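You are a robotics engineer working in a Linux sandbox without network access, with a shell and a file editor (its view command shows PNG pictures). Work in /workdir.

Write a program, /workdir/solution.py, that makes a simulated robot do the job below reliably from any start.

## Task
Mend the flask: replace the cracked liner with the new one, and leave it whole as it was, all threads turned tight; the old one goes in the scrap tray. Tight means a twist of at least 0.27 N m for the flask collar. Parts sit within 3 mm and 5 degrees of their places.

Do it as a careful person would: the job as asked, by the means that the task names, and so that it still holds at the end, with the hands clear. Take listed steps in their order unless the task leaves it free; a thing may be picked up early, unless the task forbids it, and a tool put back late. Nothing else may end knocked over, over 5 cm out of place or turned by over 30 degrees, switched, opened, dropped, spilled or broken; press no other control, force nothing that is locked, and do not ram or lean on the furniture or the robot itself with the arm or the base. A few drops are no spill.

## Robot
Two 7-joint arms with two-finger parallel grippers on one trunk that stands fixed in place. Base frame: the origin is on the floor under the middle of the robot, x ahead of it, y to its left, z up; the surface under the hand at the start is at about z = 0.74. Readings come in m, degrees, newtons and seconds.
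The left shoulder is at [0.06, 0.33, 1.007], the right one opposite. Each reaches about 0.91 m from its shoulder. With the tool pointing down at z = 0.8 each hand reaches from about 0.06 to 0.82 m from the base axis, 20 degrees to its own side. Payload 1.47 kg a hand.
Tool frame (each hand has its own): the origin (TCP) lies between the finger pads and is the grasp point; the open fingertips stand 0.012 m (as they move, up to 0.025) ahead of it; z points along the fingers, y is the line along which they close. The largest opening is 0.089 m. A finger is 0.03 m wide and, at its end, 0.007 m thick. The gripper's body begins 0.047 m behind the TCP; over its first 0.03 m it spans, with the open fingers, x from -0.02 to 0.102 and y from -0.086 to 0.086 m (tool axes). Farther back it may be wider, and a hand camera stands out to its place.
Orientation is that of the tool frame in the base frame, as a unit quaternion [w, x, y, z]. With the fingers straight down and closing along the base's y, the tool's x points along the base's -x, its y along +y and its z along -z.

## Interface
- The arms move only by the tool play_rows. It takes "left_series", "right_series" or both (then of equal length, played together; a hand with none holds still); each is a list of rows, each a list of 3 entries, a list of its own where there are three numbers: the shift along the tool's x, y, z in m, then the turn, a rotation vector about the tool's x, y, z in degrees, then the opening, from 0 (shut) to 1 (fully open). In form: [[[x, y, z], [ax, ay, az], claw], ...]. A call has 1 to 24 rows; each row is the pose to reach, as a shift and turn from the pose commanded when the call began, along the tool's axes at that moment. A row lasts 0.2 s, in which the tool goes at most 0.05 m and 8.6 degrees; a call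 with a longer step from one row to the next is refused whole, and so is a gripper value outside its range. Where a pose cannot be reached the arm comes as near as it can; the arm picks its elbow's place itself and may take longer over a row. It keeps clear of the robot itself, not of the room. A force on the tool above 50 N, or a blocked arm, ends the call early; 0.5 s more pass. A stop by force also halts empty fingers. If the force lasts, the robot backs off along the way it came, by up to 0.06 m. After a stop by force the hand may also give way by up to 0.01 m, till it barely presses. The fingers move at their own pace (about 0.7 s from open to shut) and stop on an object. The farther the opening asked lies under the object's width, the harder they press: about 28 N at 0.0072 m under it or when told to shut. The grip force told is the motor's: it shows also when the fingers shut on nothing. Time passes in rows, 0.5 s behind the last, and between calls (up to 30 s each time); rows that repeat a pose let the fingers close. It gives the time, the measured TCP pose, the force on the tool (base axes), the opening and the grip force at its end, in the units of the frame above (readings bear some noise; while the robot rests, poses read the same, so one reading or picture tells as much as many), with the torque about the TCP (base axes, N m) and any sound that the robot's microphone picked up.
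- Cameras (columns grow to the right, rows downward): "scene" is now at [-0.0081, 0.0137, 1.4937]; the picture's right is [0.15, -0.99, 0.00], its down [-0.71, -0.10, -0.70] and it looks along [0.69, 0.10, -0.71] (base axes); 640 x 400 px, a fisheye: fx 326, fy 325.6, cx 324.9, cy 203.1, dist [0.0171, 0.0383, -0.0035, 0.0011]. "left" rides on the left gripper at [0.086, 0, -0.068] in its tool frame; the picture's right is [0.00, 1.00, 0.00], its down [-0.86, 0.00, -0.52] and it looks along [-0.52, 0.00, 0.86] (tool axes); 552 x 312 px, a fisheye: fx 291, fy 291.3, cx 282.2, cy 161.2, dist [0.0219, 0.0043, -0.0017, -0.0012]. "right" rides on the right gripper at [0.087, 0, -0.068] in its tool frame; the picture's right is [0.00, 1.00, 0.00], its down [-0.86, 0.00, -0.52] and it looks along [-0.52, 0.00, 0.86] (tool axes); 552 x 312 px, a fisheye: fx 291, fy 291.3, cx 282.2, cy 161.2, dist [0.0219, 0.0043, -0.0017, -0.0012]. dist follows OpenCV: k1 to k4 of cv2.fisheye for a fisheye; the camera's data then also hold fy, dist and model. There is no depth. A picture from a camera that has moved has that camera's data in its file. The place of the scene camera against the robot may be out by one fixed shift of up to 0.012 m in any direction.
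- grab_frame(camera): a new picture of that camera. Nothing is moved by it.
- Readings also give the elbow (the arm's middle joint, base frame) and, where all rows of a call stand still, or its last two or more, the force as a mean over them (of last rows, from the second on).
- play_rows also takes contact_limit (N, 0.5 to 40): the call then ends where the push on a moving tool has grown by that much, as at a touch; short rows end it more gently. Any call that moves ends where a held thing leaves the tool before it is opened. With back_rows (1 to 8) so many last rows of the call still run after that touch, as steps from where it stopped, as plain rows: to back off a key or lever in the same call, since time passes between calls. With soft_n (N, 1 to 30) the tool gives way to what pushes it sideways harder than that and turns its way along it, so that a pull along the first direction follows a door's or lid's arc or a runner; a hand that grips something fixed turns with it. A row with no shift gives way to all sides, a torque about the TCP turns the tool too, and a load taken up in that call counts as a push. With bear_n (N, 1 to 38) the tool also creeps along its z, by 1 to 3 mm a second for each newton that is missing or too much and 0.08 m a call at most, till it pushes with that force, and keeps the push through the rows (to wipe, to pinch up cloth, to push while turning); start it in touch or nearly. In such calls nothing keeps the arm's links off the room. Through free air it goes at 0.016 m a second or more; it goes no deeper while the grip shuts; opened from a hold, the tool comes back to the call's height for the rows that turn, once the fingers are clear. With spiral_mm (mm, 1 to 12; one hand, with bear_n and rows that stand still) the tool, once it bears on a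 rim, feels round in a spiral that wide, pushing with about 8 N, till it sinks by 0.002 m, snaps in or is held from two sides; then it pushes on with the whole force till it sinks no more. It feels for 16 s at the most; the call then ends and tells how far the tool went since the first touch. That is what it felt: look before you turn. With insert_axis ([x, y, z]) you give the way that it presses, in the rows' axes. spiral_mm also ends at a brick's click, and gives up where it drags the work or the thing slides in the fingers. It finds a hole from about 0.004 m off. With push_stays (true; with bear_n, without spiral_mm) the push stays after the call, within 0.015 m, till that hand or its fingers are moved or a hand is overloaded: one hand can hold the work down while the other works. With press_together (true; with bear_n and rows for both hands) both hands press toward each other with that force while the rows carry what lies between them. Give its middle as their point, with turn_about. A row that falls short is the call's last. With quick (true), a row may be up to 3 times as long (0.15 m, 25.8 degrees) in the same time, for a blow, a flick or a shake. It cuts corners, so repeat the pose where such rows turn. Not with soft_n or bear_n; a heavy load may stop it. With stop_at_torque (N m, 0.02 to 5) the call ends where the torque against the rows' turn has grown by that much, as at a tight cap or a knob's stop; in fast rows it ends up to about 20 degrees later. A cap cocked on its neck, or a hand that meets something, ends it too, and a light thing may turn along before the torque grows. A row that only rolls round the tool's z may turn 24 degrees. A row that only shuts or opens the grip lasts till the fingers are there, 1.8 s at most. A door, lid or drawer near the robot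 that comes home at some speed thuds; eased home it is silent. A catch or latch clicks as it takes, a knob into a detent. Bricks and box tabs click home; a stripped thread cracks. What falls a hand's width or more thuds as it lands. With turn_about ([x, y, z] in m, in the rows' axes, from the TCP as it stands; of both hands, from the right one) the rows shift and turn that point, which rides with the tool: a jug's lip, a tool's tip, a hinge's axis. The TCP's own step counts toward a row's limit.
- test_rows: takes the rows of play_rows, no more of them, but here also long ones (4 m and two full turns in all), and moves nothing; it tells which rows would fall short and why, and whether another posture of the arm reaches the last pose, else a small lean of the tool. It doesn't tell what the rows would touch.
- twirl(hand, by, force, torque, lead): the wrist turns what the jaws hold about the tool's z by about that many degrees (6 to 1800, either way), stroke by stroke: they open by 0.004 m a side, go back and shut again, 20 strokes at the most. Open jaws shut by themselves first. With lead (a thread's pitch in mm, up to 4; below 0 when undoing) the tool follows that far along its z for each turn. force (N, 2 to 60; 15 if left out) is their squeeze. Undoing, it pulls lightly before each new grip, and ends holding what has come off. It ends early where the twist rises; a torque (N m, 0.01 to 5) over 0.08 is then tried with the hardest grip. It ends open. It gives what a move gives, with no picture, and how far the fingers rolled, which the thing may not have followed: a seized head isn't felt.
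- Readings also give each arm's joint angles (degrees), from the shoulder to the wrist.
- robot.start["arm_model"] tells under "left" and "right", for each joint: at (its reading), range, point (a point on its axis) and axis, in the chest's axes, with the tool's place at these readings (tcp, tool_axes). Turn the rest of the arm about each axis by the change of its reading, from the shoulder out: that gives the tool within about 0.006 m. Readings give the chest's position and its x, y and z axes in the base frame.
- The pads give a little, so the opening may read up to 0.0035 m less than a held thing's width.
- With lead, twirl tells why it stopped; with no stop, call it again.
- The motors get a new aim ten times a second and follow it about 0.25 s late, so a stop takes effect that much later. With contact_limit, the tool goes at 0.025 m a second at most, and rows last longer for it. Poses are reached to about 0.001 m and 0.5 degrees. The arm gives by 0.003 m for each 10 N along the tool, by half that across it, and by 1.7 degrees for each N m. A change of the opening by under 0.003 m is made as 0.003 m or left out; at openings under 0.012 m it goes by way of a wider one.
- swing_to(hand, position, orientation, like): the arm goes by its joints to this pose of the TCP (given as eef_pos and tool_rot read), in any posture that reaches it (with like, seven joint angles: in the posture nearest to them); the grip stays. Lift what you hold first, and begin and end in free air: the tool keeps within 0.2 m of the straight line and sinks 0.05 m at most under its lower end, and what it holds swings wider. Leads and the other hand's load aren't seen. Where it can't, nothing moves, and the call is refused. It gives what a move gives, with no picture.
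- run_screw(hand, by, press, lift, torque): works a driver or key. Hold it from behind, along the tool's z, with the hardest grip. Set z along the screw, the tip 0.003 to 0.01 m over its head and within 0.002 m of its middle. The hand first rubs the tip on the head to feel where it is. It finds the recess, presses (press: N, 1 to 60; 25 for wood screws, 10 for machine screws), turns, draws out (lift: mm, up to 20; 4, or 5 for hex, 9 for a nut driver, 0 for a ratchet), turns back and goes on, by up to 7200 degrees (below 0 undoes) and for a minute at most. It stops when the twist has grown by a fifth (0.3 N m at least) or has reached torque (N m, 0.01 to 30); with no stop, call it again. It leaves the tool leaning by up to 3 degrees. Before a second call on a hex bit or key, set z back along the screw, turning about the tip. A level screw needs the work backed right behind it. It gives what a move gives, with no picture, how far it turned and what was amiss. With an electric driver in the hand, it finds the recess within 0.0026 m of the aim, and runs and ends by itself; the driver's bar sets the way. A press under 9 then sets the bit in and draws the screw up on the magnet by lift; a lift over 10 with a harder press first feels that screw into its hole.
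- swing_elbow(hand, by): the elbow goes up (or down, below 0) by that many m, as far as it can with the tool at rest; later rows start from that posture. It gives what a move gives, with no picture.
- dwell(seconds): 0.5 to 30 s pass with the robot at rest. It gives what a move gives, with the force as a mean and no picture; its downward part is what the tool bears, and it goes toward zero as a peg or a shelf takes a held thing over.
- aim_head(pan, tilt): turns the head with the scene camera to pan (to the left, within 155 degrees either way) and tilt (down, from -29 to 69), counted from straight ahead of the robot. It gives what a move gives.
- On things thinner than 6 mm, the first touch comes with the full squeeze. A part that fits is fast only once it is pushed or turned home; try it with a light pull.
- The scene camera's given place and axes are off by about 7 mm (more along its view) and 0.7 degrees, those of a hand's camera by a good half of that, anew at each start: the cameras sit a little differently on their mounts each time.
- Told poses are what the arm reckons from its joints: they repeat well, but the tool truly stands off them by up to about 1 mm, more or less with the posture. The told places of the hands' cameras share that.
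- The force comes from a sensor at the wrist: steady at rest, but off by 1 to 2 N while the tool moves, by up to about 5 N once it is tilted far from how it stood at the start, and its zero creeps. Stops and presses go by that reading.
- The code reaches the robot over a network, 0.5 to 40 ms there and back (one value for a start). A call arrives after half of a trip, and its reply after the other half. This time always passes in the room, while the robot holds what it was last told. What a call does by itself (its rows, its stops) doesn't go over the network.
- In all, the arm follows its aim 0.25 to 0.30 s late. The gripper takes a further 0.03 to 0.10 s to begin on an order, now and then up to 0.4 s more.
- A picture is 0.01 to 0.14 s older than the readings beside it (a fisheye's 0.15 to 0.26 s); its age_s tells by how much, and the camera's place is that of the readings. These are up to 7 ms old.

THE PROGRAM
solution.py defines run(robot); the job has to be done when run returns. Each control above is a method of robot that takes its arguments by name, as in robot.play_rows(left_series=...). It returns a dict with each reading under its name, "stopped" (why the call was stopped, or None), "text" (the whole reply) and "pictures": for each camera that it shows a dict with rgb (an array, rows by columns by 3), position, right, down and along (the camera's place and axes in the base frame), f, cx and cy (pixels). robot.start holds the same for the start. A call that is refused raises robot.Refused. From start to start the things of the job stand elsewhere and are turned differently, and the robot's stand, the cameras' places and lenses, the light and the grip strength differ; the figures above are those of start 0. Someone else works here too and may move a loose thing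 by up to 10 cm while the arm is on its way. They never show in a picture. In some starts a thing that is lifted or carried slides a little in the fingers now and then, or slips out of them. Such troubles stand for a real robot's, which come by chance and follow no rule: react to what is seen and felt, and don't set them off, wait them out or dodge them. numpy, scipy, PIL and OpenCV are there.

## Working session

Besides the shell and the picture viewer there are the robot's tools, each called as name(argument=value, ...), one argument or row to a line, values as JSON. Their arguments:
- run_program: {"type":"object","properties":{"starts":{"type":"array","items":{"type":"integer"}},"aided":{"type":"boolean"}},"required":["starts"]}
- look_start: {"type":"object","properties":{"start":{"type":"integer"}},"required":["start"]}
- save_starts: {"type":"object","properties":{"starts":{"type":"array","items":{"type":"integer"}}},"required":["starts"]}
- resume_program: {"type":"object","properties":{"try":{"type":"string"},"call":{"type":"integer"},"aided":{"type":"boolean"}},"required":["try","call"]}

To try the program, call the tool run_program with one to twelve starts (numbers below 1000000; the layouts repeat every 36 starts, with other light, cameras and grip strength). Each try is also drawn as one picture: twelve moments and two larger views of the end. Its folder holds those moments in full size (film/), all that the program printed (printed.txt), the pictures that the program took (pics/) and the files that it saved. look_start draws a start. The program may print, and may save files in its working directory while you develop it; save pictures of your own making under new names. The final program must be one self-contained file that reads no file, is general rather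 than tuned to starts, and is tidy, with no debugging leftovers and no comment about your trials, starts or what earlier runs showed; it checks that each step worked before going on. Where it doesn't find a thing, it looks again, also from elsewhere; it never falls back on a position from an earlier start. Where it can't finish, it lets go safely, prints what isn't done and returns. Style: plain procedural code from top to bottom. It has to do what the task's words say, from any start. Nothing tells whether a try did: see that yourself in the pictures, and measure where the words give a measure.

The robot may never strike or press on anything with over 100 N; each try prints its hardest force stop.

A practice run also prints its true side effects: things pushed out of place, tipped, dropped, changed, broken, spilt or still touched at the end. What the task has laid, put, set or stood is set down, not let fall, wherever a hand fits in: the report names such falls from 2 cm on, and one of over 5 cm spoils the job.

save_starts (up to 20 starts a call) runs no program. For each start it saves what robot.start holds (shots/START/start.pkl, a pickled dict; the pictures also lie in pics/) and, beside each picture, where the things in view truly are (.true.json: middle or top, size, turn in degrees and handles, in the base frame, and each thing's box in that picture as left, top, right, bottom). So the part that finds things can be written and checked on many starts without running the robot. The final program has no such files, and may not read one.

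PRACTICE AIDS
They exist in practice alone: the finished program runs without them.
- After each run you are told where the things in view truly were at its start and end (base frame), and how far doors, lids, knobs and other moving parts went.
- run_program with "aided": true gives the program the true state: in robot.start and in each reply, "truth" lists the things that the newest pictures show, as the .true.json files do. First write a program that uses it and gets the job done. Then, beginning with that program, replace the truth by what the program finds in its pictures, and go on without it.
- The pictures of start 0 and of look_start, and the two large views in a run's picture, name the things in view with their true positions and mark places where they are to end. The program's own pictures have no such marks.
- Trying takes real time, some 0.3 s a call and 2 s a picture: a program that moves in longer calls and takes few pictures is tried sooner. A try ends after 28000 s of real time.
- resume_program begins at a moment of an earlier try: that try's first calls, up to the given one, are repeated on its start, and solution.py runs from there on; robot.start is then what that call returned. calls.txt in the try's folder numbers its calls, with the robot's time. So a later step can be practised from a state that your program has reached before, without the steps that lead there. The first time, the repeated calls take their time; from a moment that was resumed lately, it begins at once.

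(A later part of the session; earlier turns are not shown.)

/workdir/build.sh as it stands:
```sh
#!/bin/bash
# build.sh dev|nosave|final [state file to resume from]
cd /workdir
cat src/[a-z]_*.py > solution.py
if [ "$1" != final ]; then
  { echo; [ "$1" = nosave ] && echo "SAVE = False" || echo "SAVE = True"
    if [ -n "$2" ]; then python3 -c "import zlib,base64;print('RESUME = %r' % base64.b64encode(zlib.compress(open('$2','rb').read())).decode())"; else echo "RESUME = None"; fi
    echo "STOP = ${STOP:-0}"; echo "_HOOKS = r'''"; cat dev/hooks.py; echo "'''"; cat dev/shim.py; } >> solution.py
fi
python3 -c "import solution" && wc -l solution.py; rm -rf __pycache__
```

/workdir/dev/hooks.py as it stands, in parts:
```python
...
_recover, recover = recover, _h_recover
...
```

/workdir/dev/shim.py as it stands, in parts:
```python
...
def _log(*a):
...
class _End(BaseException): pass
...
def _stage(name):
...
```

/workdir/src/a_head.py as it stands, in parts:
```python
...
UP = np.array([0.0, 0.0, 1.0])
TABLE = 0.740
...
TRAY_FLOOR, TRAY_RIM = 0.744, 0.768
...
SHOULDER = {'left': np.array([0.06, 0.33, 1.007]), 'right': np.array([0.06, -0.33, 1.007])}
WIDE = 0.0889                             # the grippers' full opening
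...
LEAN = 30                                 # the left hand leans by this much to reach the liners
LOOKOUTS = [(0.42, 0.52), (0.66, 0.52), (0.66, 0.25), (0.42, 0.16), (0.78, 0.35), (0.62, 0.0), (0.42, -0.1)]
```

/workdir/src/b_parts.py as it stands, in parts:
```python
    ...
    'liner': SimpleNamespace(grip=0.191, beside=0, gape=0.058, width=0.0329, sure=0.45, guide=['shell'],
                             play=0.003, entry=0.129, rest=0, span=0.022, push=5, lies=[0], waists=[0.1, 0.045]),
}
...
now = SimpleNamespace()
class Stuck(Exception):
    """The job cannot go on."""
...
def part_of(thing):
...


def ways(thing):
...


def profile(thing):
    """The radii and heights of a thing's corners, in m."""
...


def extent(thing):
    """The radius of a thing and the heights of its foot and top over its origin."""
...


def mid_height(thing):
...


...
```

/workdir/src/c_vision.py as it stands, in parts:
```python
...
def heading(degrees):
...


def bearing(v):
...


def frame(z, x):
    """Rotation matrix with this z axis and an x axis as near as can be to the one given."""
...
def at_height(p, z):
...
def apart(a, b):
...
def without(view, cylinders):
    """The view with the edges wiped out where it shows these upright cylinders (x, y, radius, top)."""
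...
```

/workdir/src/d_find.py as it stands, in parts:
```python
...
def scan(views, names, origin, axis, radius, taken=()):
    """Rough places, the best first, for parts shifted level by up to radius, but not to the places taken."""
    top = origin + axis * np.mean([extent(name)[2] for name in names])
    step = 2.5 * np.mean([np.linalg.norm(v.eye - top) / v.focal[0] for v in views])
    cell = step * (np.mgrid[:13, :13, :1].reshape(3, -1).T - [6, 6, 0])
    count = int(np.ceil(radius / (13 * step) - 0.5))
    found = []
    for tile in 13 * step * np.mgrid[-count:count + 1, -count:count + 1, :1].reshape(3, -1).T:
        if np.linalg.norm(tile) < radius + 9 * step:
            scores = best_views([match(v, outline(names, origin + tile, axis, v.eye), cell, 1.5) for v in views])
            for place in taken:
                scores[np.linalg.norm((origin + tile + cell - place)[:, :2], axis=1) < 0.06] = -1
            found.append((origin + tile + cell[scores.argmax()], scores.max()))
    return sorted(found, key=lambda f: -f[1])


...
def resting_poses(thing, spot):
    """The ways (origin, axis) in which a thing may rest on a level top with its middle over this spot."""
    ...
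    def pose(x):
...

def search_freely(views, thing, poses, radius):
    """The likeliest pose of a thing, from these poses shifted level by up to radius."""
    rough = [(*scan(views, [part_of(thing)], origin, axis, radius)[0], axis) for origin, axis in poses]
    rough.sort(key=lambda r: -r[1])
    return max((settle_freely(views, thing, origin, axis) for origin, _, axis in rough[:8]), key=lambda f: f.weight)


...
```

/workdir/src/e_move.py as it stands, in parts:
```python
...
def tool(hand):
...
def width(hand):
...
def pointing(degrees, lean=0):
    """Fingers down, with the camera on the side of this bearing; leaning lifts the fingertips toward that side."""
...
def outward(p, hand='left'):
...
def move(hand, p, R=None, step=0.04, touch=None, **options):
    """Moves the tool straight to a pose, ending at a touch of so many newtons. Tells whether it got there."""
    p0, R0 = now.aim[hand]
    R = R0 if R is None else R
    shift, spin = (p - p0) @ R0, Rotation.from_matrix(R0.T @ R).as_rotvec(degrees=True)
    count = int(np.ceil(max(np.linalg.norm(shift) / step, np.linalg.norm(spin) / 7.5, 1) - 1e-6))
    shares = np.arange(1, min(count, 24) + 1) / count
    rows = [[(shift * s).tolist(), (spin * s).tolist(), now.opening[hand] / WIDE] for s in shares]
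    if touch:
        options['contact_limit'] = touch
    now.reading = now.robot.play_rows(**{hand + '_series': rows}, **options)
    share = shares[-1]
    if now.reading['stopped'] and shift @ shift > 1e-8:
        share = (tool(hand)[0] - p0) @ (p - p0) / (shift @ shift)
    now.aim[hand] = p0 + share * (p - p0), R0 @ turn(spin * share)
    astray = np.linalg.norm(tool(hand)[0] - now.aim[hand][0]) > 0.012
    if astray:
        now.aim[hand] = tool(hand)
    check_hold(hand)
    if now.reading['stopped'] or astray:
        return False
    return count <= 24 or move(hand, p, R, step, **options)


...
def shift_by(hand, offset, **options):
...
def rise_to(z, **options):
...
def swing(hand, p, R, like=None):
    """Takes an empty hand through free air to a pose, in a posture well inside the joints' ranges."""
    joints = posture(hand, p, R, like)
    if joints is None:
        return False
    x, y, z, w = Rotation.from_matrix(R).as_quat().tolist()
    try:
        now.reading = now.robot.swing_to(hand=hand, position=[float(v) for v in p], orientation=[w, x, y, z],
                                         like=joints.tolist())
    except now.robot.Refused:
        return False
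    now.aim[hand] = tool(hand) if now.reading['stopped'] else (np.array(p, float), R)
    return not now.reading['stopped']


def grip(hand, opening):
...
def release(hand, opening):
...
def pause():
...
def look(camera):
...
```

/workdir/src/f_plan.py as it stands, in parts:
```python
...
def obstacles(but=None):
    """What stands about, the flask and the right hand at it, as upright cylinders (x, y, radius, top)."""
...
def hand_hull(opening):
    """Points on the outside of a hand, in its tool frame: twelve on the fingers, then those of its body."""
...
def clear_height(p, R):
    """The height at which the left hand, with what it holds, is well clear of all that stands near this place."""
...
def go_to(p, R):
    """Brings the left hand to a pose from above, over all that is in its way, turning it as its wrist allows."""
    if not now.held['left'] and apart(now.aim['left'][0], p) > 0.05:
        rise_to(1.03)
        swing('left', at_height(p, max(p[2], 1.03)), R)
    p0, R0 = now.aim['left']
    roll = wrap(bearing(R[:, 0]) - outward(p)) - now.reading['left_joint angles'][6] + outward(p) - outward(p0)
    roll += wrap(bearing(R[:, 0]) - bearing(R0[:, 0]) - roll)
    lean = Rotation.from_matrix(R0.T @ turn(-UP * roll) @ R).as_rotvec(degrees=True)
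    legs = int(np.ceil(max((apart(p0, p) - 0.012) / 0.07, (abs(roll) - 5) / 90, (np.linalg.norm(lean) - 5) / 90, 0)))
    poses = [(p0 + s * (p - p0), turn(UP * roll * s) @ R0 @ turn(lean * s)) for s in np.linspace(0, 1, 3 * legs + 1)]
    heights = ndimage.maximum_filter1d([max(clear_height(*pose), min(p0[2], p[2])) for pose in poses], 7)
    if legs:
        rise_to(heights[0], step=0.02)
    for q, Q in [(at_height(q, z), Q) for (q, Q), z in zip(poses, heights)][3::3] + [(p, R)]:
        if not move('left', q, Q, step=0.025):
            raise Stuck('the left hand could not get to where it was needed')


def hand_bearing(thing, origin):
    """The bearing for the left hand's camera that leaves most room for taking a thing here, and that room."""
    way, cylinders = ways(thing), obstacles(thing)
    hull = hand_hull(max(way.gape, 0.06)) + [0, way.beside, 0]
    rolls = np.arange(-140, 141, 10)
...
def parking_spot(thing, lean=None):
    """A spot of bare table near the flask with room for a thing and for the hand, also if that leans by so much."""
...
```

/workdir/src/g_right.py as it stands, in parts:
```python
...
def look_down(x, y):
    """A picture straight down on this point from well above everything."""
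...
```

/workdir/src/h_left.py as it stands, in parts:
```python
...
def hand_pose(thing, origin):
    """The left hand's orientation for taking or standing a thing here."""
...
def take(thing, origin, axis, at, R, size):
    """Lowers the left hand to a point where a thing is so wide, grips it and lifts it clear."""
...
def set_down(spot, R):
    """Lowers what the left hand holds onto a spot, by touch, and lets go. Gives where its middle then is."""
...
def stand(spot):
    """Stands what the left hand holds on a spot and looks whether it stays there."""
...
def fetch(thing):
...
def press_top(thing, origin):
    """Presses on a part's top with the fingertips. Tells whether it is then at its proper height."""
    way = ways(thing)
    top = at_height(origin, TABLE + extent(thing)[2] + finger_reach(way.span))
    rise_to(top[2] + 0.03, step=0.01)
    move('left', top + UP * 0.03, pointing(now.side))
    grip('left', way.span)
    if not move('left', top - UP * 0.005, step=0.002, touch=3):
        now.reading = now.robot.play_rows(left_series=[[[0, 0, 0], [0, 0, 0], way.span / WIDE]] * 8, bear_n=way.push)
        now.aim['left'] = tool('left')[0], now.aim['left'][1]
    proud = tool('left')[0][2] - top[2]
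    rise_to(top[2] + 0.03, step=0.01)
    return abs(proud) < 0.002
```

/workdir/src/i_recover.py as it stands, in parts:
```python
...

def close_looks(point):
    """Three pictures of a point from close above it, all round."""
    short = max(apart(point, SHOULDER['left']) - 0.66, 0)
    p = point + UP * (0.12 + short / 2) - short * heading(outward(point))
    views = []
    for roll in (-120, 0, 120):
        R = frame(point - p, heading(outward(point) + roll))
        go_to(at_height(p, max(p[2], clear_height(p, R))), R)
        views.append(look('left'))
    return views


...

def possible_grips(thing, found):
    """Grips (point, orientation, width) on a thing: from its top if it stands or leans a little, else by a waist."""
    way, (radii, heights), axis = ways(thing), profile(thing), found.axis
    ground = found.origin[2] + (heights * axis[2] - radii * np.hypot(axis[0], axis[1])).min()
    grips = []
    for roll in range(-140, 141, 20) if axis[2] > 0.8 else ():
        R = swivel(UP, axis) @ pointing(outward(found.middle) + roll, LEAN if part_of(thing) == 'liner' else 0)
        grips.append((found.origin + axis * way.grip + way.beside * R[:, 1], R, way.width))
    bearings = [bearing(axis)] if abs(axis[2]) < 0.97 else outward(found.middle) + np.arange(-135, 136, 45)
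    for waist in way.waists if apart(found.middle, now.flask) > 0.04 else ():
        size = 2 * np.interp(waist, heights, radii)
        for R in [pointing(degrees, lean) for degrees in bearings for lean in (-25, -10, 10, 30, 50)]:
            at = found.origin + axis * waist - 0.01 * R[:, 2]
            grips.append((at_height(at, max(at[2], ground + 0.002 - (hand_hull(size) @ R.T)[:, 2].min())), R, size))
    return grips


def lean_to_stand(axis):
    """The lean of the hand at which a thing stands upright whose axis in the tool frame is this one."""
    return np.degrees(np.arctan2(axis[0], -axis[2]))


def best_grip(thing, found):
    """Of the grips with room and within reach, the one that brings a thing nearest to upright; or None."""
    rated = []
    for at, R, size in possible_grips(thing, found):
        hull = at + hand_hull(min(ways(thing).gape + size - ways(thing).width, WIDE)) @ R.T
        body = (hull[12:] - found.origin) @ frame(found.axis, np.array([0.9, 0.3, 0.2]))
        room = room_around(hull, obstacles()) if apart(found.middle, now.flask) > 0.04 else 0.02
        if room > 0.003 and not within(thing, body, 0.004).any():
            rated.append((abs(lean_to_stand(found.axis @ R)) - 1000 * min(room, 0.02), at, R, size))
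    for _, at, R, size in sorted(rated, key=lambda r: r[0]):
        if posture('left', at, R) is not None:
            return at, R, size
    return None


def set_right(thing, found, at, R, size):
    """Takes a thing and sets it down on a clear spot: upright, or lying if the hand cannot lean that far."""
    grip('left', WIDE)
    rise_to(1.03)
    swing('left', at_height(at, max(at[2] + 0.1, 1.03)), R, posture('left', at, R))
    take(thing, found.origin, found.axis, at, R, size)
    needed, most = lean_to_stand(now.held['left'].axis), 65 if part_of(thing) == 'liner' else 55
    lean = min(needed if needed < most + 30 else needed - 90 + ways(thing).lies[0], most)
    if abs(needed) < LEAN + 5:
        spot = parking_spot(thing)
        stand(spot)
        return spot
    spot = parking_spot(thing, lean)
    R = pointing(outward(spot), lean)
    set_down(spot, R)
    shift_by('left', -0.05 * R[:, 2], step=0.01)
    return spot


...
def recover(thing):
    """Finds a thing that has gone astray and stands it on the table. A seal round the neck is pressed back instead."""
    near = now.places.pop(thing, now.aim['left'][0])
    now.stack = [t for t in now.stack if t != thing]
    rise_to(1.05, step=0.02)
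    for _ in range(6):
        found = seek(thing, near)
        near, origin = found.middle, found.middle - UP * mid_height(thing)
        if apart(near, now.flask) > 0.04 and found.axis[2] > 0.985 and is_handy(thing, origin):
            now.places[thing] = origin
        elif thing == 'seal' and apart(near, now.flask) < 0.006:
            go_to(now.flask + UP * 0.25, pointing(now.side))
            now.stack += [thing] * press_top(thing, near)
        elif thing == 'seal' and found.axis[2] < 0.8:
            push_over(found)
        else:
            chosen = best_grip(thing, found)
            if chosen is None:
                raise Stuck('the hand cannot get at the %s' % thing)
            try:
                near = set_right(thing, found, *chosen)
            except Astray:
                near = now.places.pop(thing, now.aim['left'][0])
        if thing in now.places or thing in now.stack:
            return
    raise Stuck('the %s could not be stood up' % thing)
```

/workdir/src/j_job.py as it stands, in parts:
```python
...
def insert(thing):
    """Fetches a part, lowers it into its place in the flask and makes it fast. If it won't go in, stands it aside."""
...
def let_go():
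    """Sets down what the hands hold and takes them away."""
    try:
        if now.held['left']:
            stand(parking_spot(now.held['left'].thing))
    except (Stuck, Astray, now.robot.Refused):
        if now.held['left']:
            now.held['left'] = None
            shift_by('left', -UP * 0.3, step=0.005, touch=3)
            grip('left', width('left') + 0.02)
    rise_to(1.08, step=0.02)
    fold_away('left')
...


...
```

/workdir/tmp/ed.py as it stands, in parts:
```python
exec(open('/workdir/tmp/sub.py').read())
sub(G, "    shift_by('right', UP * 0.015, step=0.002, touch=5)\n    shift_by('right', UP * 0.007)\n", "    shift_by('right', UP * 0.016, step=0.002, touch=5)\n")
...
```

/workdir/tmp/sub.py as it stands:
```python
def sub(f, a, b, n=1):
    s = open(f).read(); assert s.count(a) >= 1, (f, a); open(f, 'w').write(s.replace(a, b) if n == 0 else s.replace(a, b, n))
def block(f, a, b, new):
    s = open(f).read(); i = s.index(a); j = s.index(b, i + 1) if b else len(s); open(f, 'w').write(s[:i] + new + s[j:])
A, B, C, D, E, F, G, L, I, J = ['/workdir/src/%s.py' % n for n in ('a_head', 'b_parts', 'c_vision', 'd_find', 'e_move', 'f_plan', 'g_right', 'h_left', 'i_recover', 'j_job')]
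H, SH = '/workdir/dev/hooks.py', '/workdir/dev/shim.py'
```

```bash
cd /workdir && python3 - <<'E'
import sys; sys.path.insert(0,'/workdir/tmp')
from sub import *
sub(B, "play=0.003, entry=0.129, rest=0,", "play=0.003, entry=0.129, rest=0.002,")
sub(L, "top - UP * 0.005, step=0.002, touch=3", "top - UP * 0.007, step=0.002, touch=3")
sub(L, "    return abs(proud) < 0.002", "    return -0.0045 < proud < 0.002")
sub(E, "    astray = np.linalg.norm(tool(hand)[0] - now.aim[hand][0]) > 0.012\n", "    astray = (np.linalg.norm(tool(hand)[0] - now.aim[hand][0]) > 0.012\n              or np.linalg.norm(tool(hand)[1] - now.aim[hand][1]) > 0.2)\n")
sub(F, '''        if not move('left', q, Q, step=0.025):
            raise Stuck('the left hand could not get to where it was needed')
''', '''        if not move('left', q, Q, step=0.025):
            break
    else:
        return
    rise_to(1.1, step=0.02)
    if not (swing('left', at_height(p, max(p[2], 1.1)), R) and move('left', p, R, step=0.025)):
        raise Stuck('the left hand could not get to where it was needed')
''')
sub(E, '"""Takes an empty hand through free air', '"""Takes a hand through free air')
sub(D, "axis=1) < 0.06] = -1", "axis=1) < 0.05] = -1")
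sub(D, '''def search_freely(views, thing, poses, radius):
    """The likeliest pose of a thing, from these poses shifted level by up to radius."""
    rough = [(*scan(views, [part_of(thing)], origin, axis, radius)[0], axis) for origin, axis in poses]
''', '''def search_freely(views, thing, poses, radius, taken=()):
    """The likeliest pose of a thing, from these poses shifted level by up to radius, but not to the places taken."""
    rough = [(*scan(views, [part_of(thing)], origin, axis, radius, [p - axis * mid_height(thing) for p in taken])[0],
              axis) for origin, axis in poses]
''')
block(I, "def close_looks(", "def possible_grips(", '''def close_looks(top):
    """Three pictures, all round, from close above this highest point that a thing may have."""
    short = max(apart(top, SHOULDER['left']) - 0.66, 0)
    p = top + UP * (0.075 + short / 2) - short * heading(outward(top))
    views = []
    for roll in (-120, 0, 120):
        R = frame(top - UP * 0.05 - p, heading(outward(top) + roll))
        go_to(at_height(p, max(p[2], clear_height(p, R))), R)
        views.append(look('left'))
    return views


def seek(thing, near):
    """Looks for a thing on the flask and from ever farther round near. Gives its pose."""
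    radius, foot, top = extent(thing)
    grip('left', WIDE)
    if apart(near, now.flask) < 0.06:
        views = close_looks(now.flask + UP * (top + 0.03))
        for view in views:
            view.floor = TABLE + extent('shell')[2] + 0.002
        found = search_freely(views, thing, [(now.flask + UP * z, UP) for z in np.arange(0, 0.03, 0.004)], 0.005)
        if found.score > 0.5:
            return found
    empty = []
    for x, y in [near[:2]] + sorted(LOOKOUTS, key=lambda spot: apart(spot, near)):
        view = without(look_down(x, y), obstacles())
        for _ in range(2):
            rough = search_freely([view], thing, resting_poses(thing, [min(x, 0.72), y, TRAY_FLOOR]), 0.2, empty)
            if rough.score < 0.35:
                break
            spot = at_height(rough.middle, TRAY_FLOOR)
            views = [without(v, obstacles()) for v in close_looks(spot + UP * (max(top - foot, 2 * radius) + 0.01))]
            found = search_freely(views, thing, resting_poses(thing, spot), 0.02)
            if found.score > 0.45:
                return found
            empty.append(spot)
    raise Stuck('the %s was not found' % thing)


''')
sub(I, "    return np.degrees(np.arctan2(axis[0], -axis[2]))", "    return (np.degrees(np.arctan2(axis[0], -axis[2])) + 20) % 360 - 20")
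sub(I, "rated.append((abs(lean_to_stand(found.axis @ R)) -", "rated.append((lean_to_stand(found.axis @ R) -")
sub(I, "    if abs(needed) < LEAN + 5:", "    if needed < LEAN + 5:")
sub(I, '''    rise_to(1.05, step=0.02)
''', '''    grip('left', max(width('left'), ways(thing).gape))
    rise_to(1.05, step=0.02)
''')
sub(I, "            now.stack += [thing] * press_top(thing, near)\n", "            if press_top(thing, near):\n                now.stack.append(thing)\n")
block(J, "    try:\n        if now.held['left']:\n            stand(parking", "    rise_to(1.08, step=0.02)", '''    if now.held['left']:
        try:
            spot = parking_spot(now.held['left'].thing)
            set_down(spot, hand_pose(now.held['left'].thing, spot))
        except (Stuck, Astray, now.robot.Refused) as trouble:
            print('The left hand could not set down what it held: %s.' % trouble)
            now.held['left'] = None
''')
E
cat > dev/exp_drop.py <<'E'

def _flip(thing):
    found = seek(thing, now.aim['left'][0]); way = ways(thing); radii, heights = profile(thing)
    if abs(found.axis[2]) > 0.8: return
    size = 2 * np.interp(way.waists[0], heights, radii); R = pointing(bearing(found.axis) + 180, -20)
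    at = found.origin + found.axis * way.waists[0] - 0.01 * R[:, 2]; at[2] = max(at[2], 0.752 - (hand_hull(size) @ R.T)[:, 2].min())
    rise_to(1.03); swing('left', at_height(at, 1.03), R)
    take(thing, found.origin, found.axis, at, R, size)
    spot = parking_spot(thing, 55); R = pointing(outward(spot), 55); set_down(spot, R); shift_by('left', -0.05 * R[:, 2], step=0.01)
def _exp(_):
    for thing, spot, hdg, lean, z, flip in _PLAN:
        _log('== EXP', thing, spot, hdg, lean, z, flip)
        try:
            fetch(thing)
            spot = parking_spot(thing, 55) if spot is None else np.array([*spot, TABLE])
            go_to(at_height(spot, z), pointing(outward(spot) + hdg, lean)); release('left', WIDE if thing != 'seal' else 0.023); pause()
            if flip: _flip(thing)
            recover(thing)
        except (Stuck, Astray) as e:
            _log('!! FAILED', repr(e))
            if now.held['left']: release('left', WIDE)
            if thing not in now.places: _PLAN[:] = [p if p[0] != thing else ('x',) * 6 for p in _PLAN]
        except KeyError: pass
    raise _End()
put_on = _exp
_stage('put_on')
E
grep -n "== put_on new" runs/048_start16/log.txt; ls runs/048_start16/state*; cp tmp/hooks_base.py dev/hooks.py; cat >> dev/hooks.py <<'E'
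_PLAN = [('cup', None, 0, 70, 0.85, 1), ('stopper', None, 0, 70, 0.85, 1), ('collar', None, 0, 75, 0.86, 1), ('seal', None, 0, 80, 0.83, 0)]
E
cat dev/exp_drop.py >> dev/hooks.py
```

```text
71:  421 #219 == put_on new liner
runs/048_start16/state_0.pkl
runs/048_start16/state_122.pkl
runs/048_start16/state_147.pkl
runs/048_start16/state_19.pkl
runs/048_start16/state_190.pkl
runs/048_start16/state_219.pkl
runs/048_start16/state_259.pkl
runs/048_start16/state_298.pkl
runs/048_start16/state_346.pkl
runs/048_start16/state_382.pkl
runs/048_start16/state_419.pkl
runs/048_start16/state_439.pkl
runs/048_start16/state_44.pkl
runs/048_start16/state_68.pkl
runs/048_start16/state_77.pkl
runs/048_start16/state_99.pkl
```

```bash
cd /workdir && ./build.sh dev runs/048_start16/state_219.pkl
```

```text
1663 solution.py
```

resume_program(
  try="048_start16",
  call=219,
  aided=true,
)

```text
start 16: the program ran to its end; ended at 1269 s after 462 calls; force stops 0; side effects: wj shell is still touched; picture: runs/049_start16/film.png
truly, at the start (base frame, m): flask shell middle [0.565, 0.216, 0.808], turned -46.0 degrees; new liner middle [0.558, 0.39, 0.838], turned -137.0 degrees; flask cup middle [0.58, 0.2, 0.939], turned -46.0 degrees; flask collar middle [0.58, 0.2, 0.898], turned -46.0 degrees; scrap tray top [0.561, -0.02, 0.744], turned -98.0 degrees; soap bar middle [0.39, -0.21, 0.751], turned -97.0 degrees; scrap tray middle [0.561, -0.02, 0.755], turned -98.0 degrees; brass frog middle [0.53, -0.33, 0.776], turned -93.0 degrees
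truly, at the end (base frame, m): flask shell middle [0.413, 0.167, 0.808], turned -41.0 degrees; new liner middle [0.558, 0.389, 0.838], turned -137.0 degrees; neck seal middle [0.582, 0.517, 0.765], turned 23.0 degrees; stopper middle [0.624, 0.704, 0.758], turned 99.0 degrees; flask cup middle [0.451, 0.571, 0.763], turned -52.0 degrees; flask collar middle [0.453, 0.756, 0.776], turned 92.0 degrees; cracked liner middle [0.275, 0.671, 0.829], turned 45.0 degrees; scrap tray top [0.561, -0.02, 0.744], turned -98.0 degrees; flask board middle [0.584, 0.462, 0.754], turned -80.0 degrees; scrap tray middle [0.561, -0.02, 0.755], turned -98.0 degrees; soap bar middle [0.39, -0.21, 0.751], turned -97.0 degrees; mate flask leaflet middle [0.885, 0.154, 0.873], turned -98.0 degrees
```

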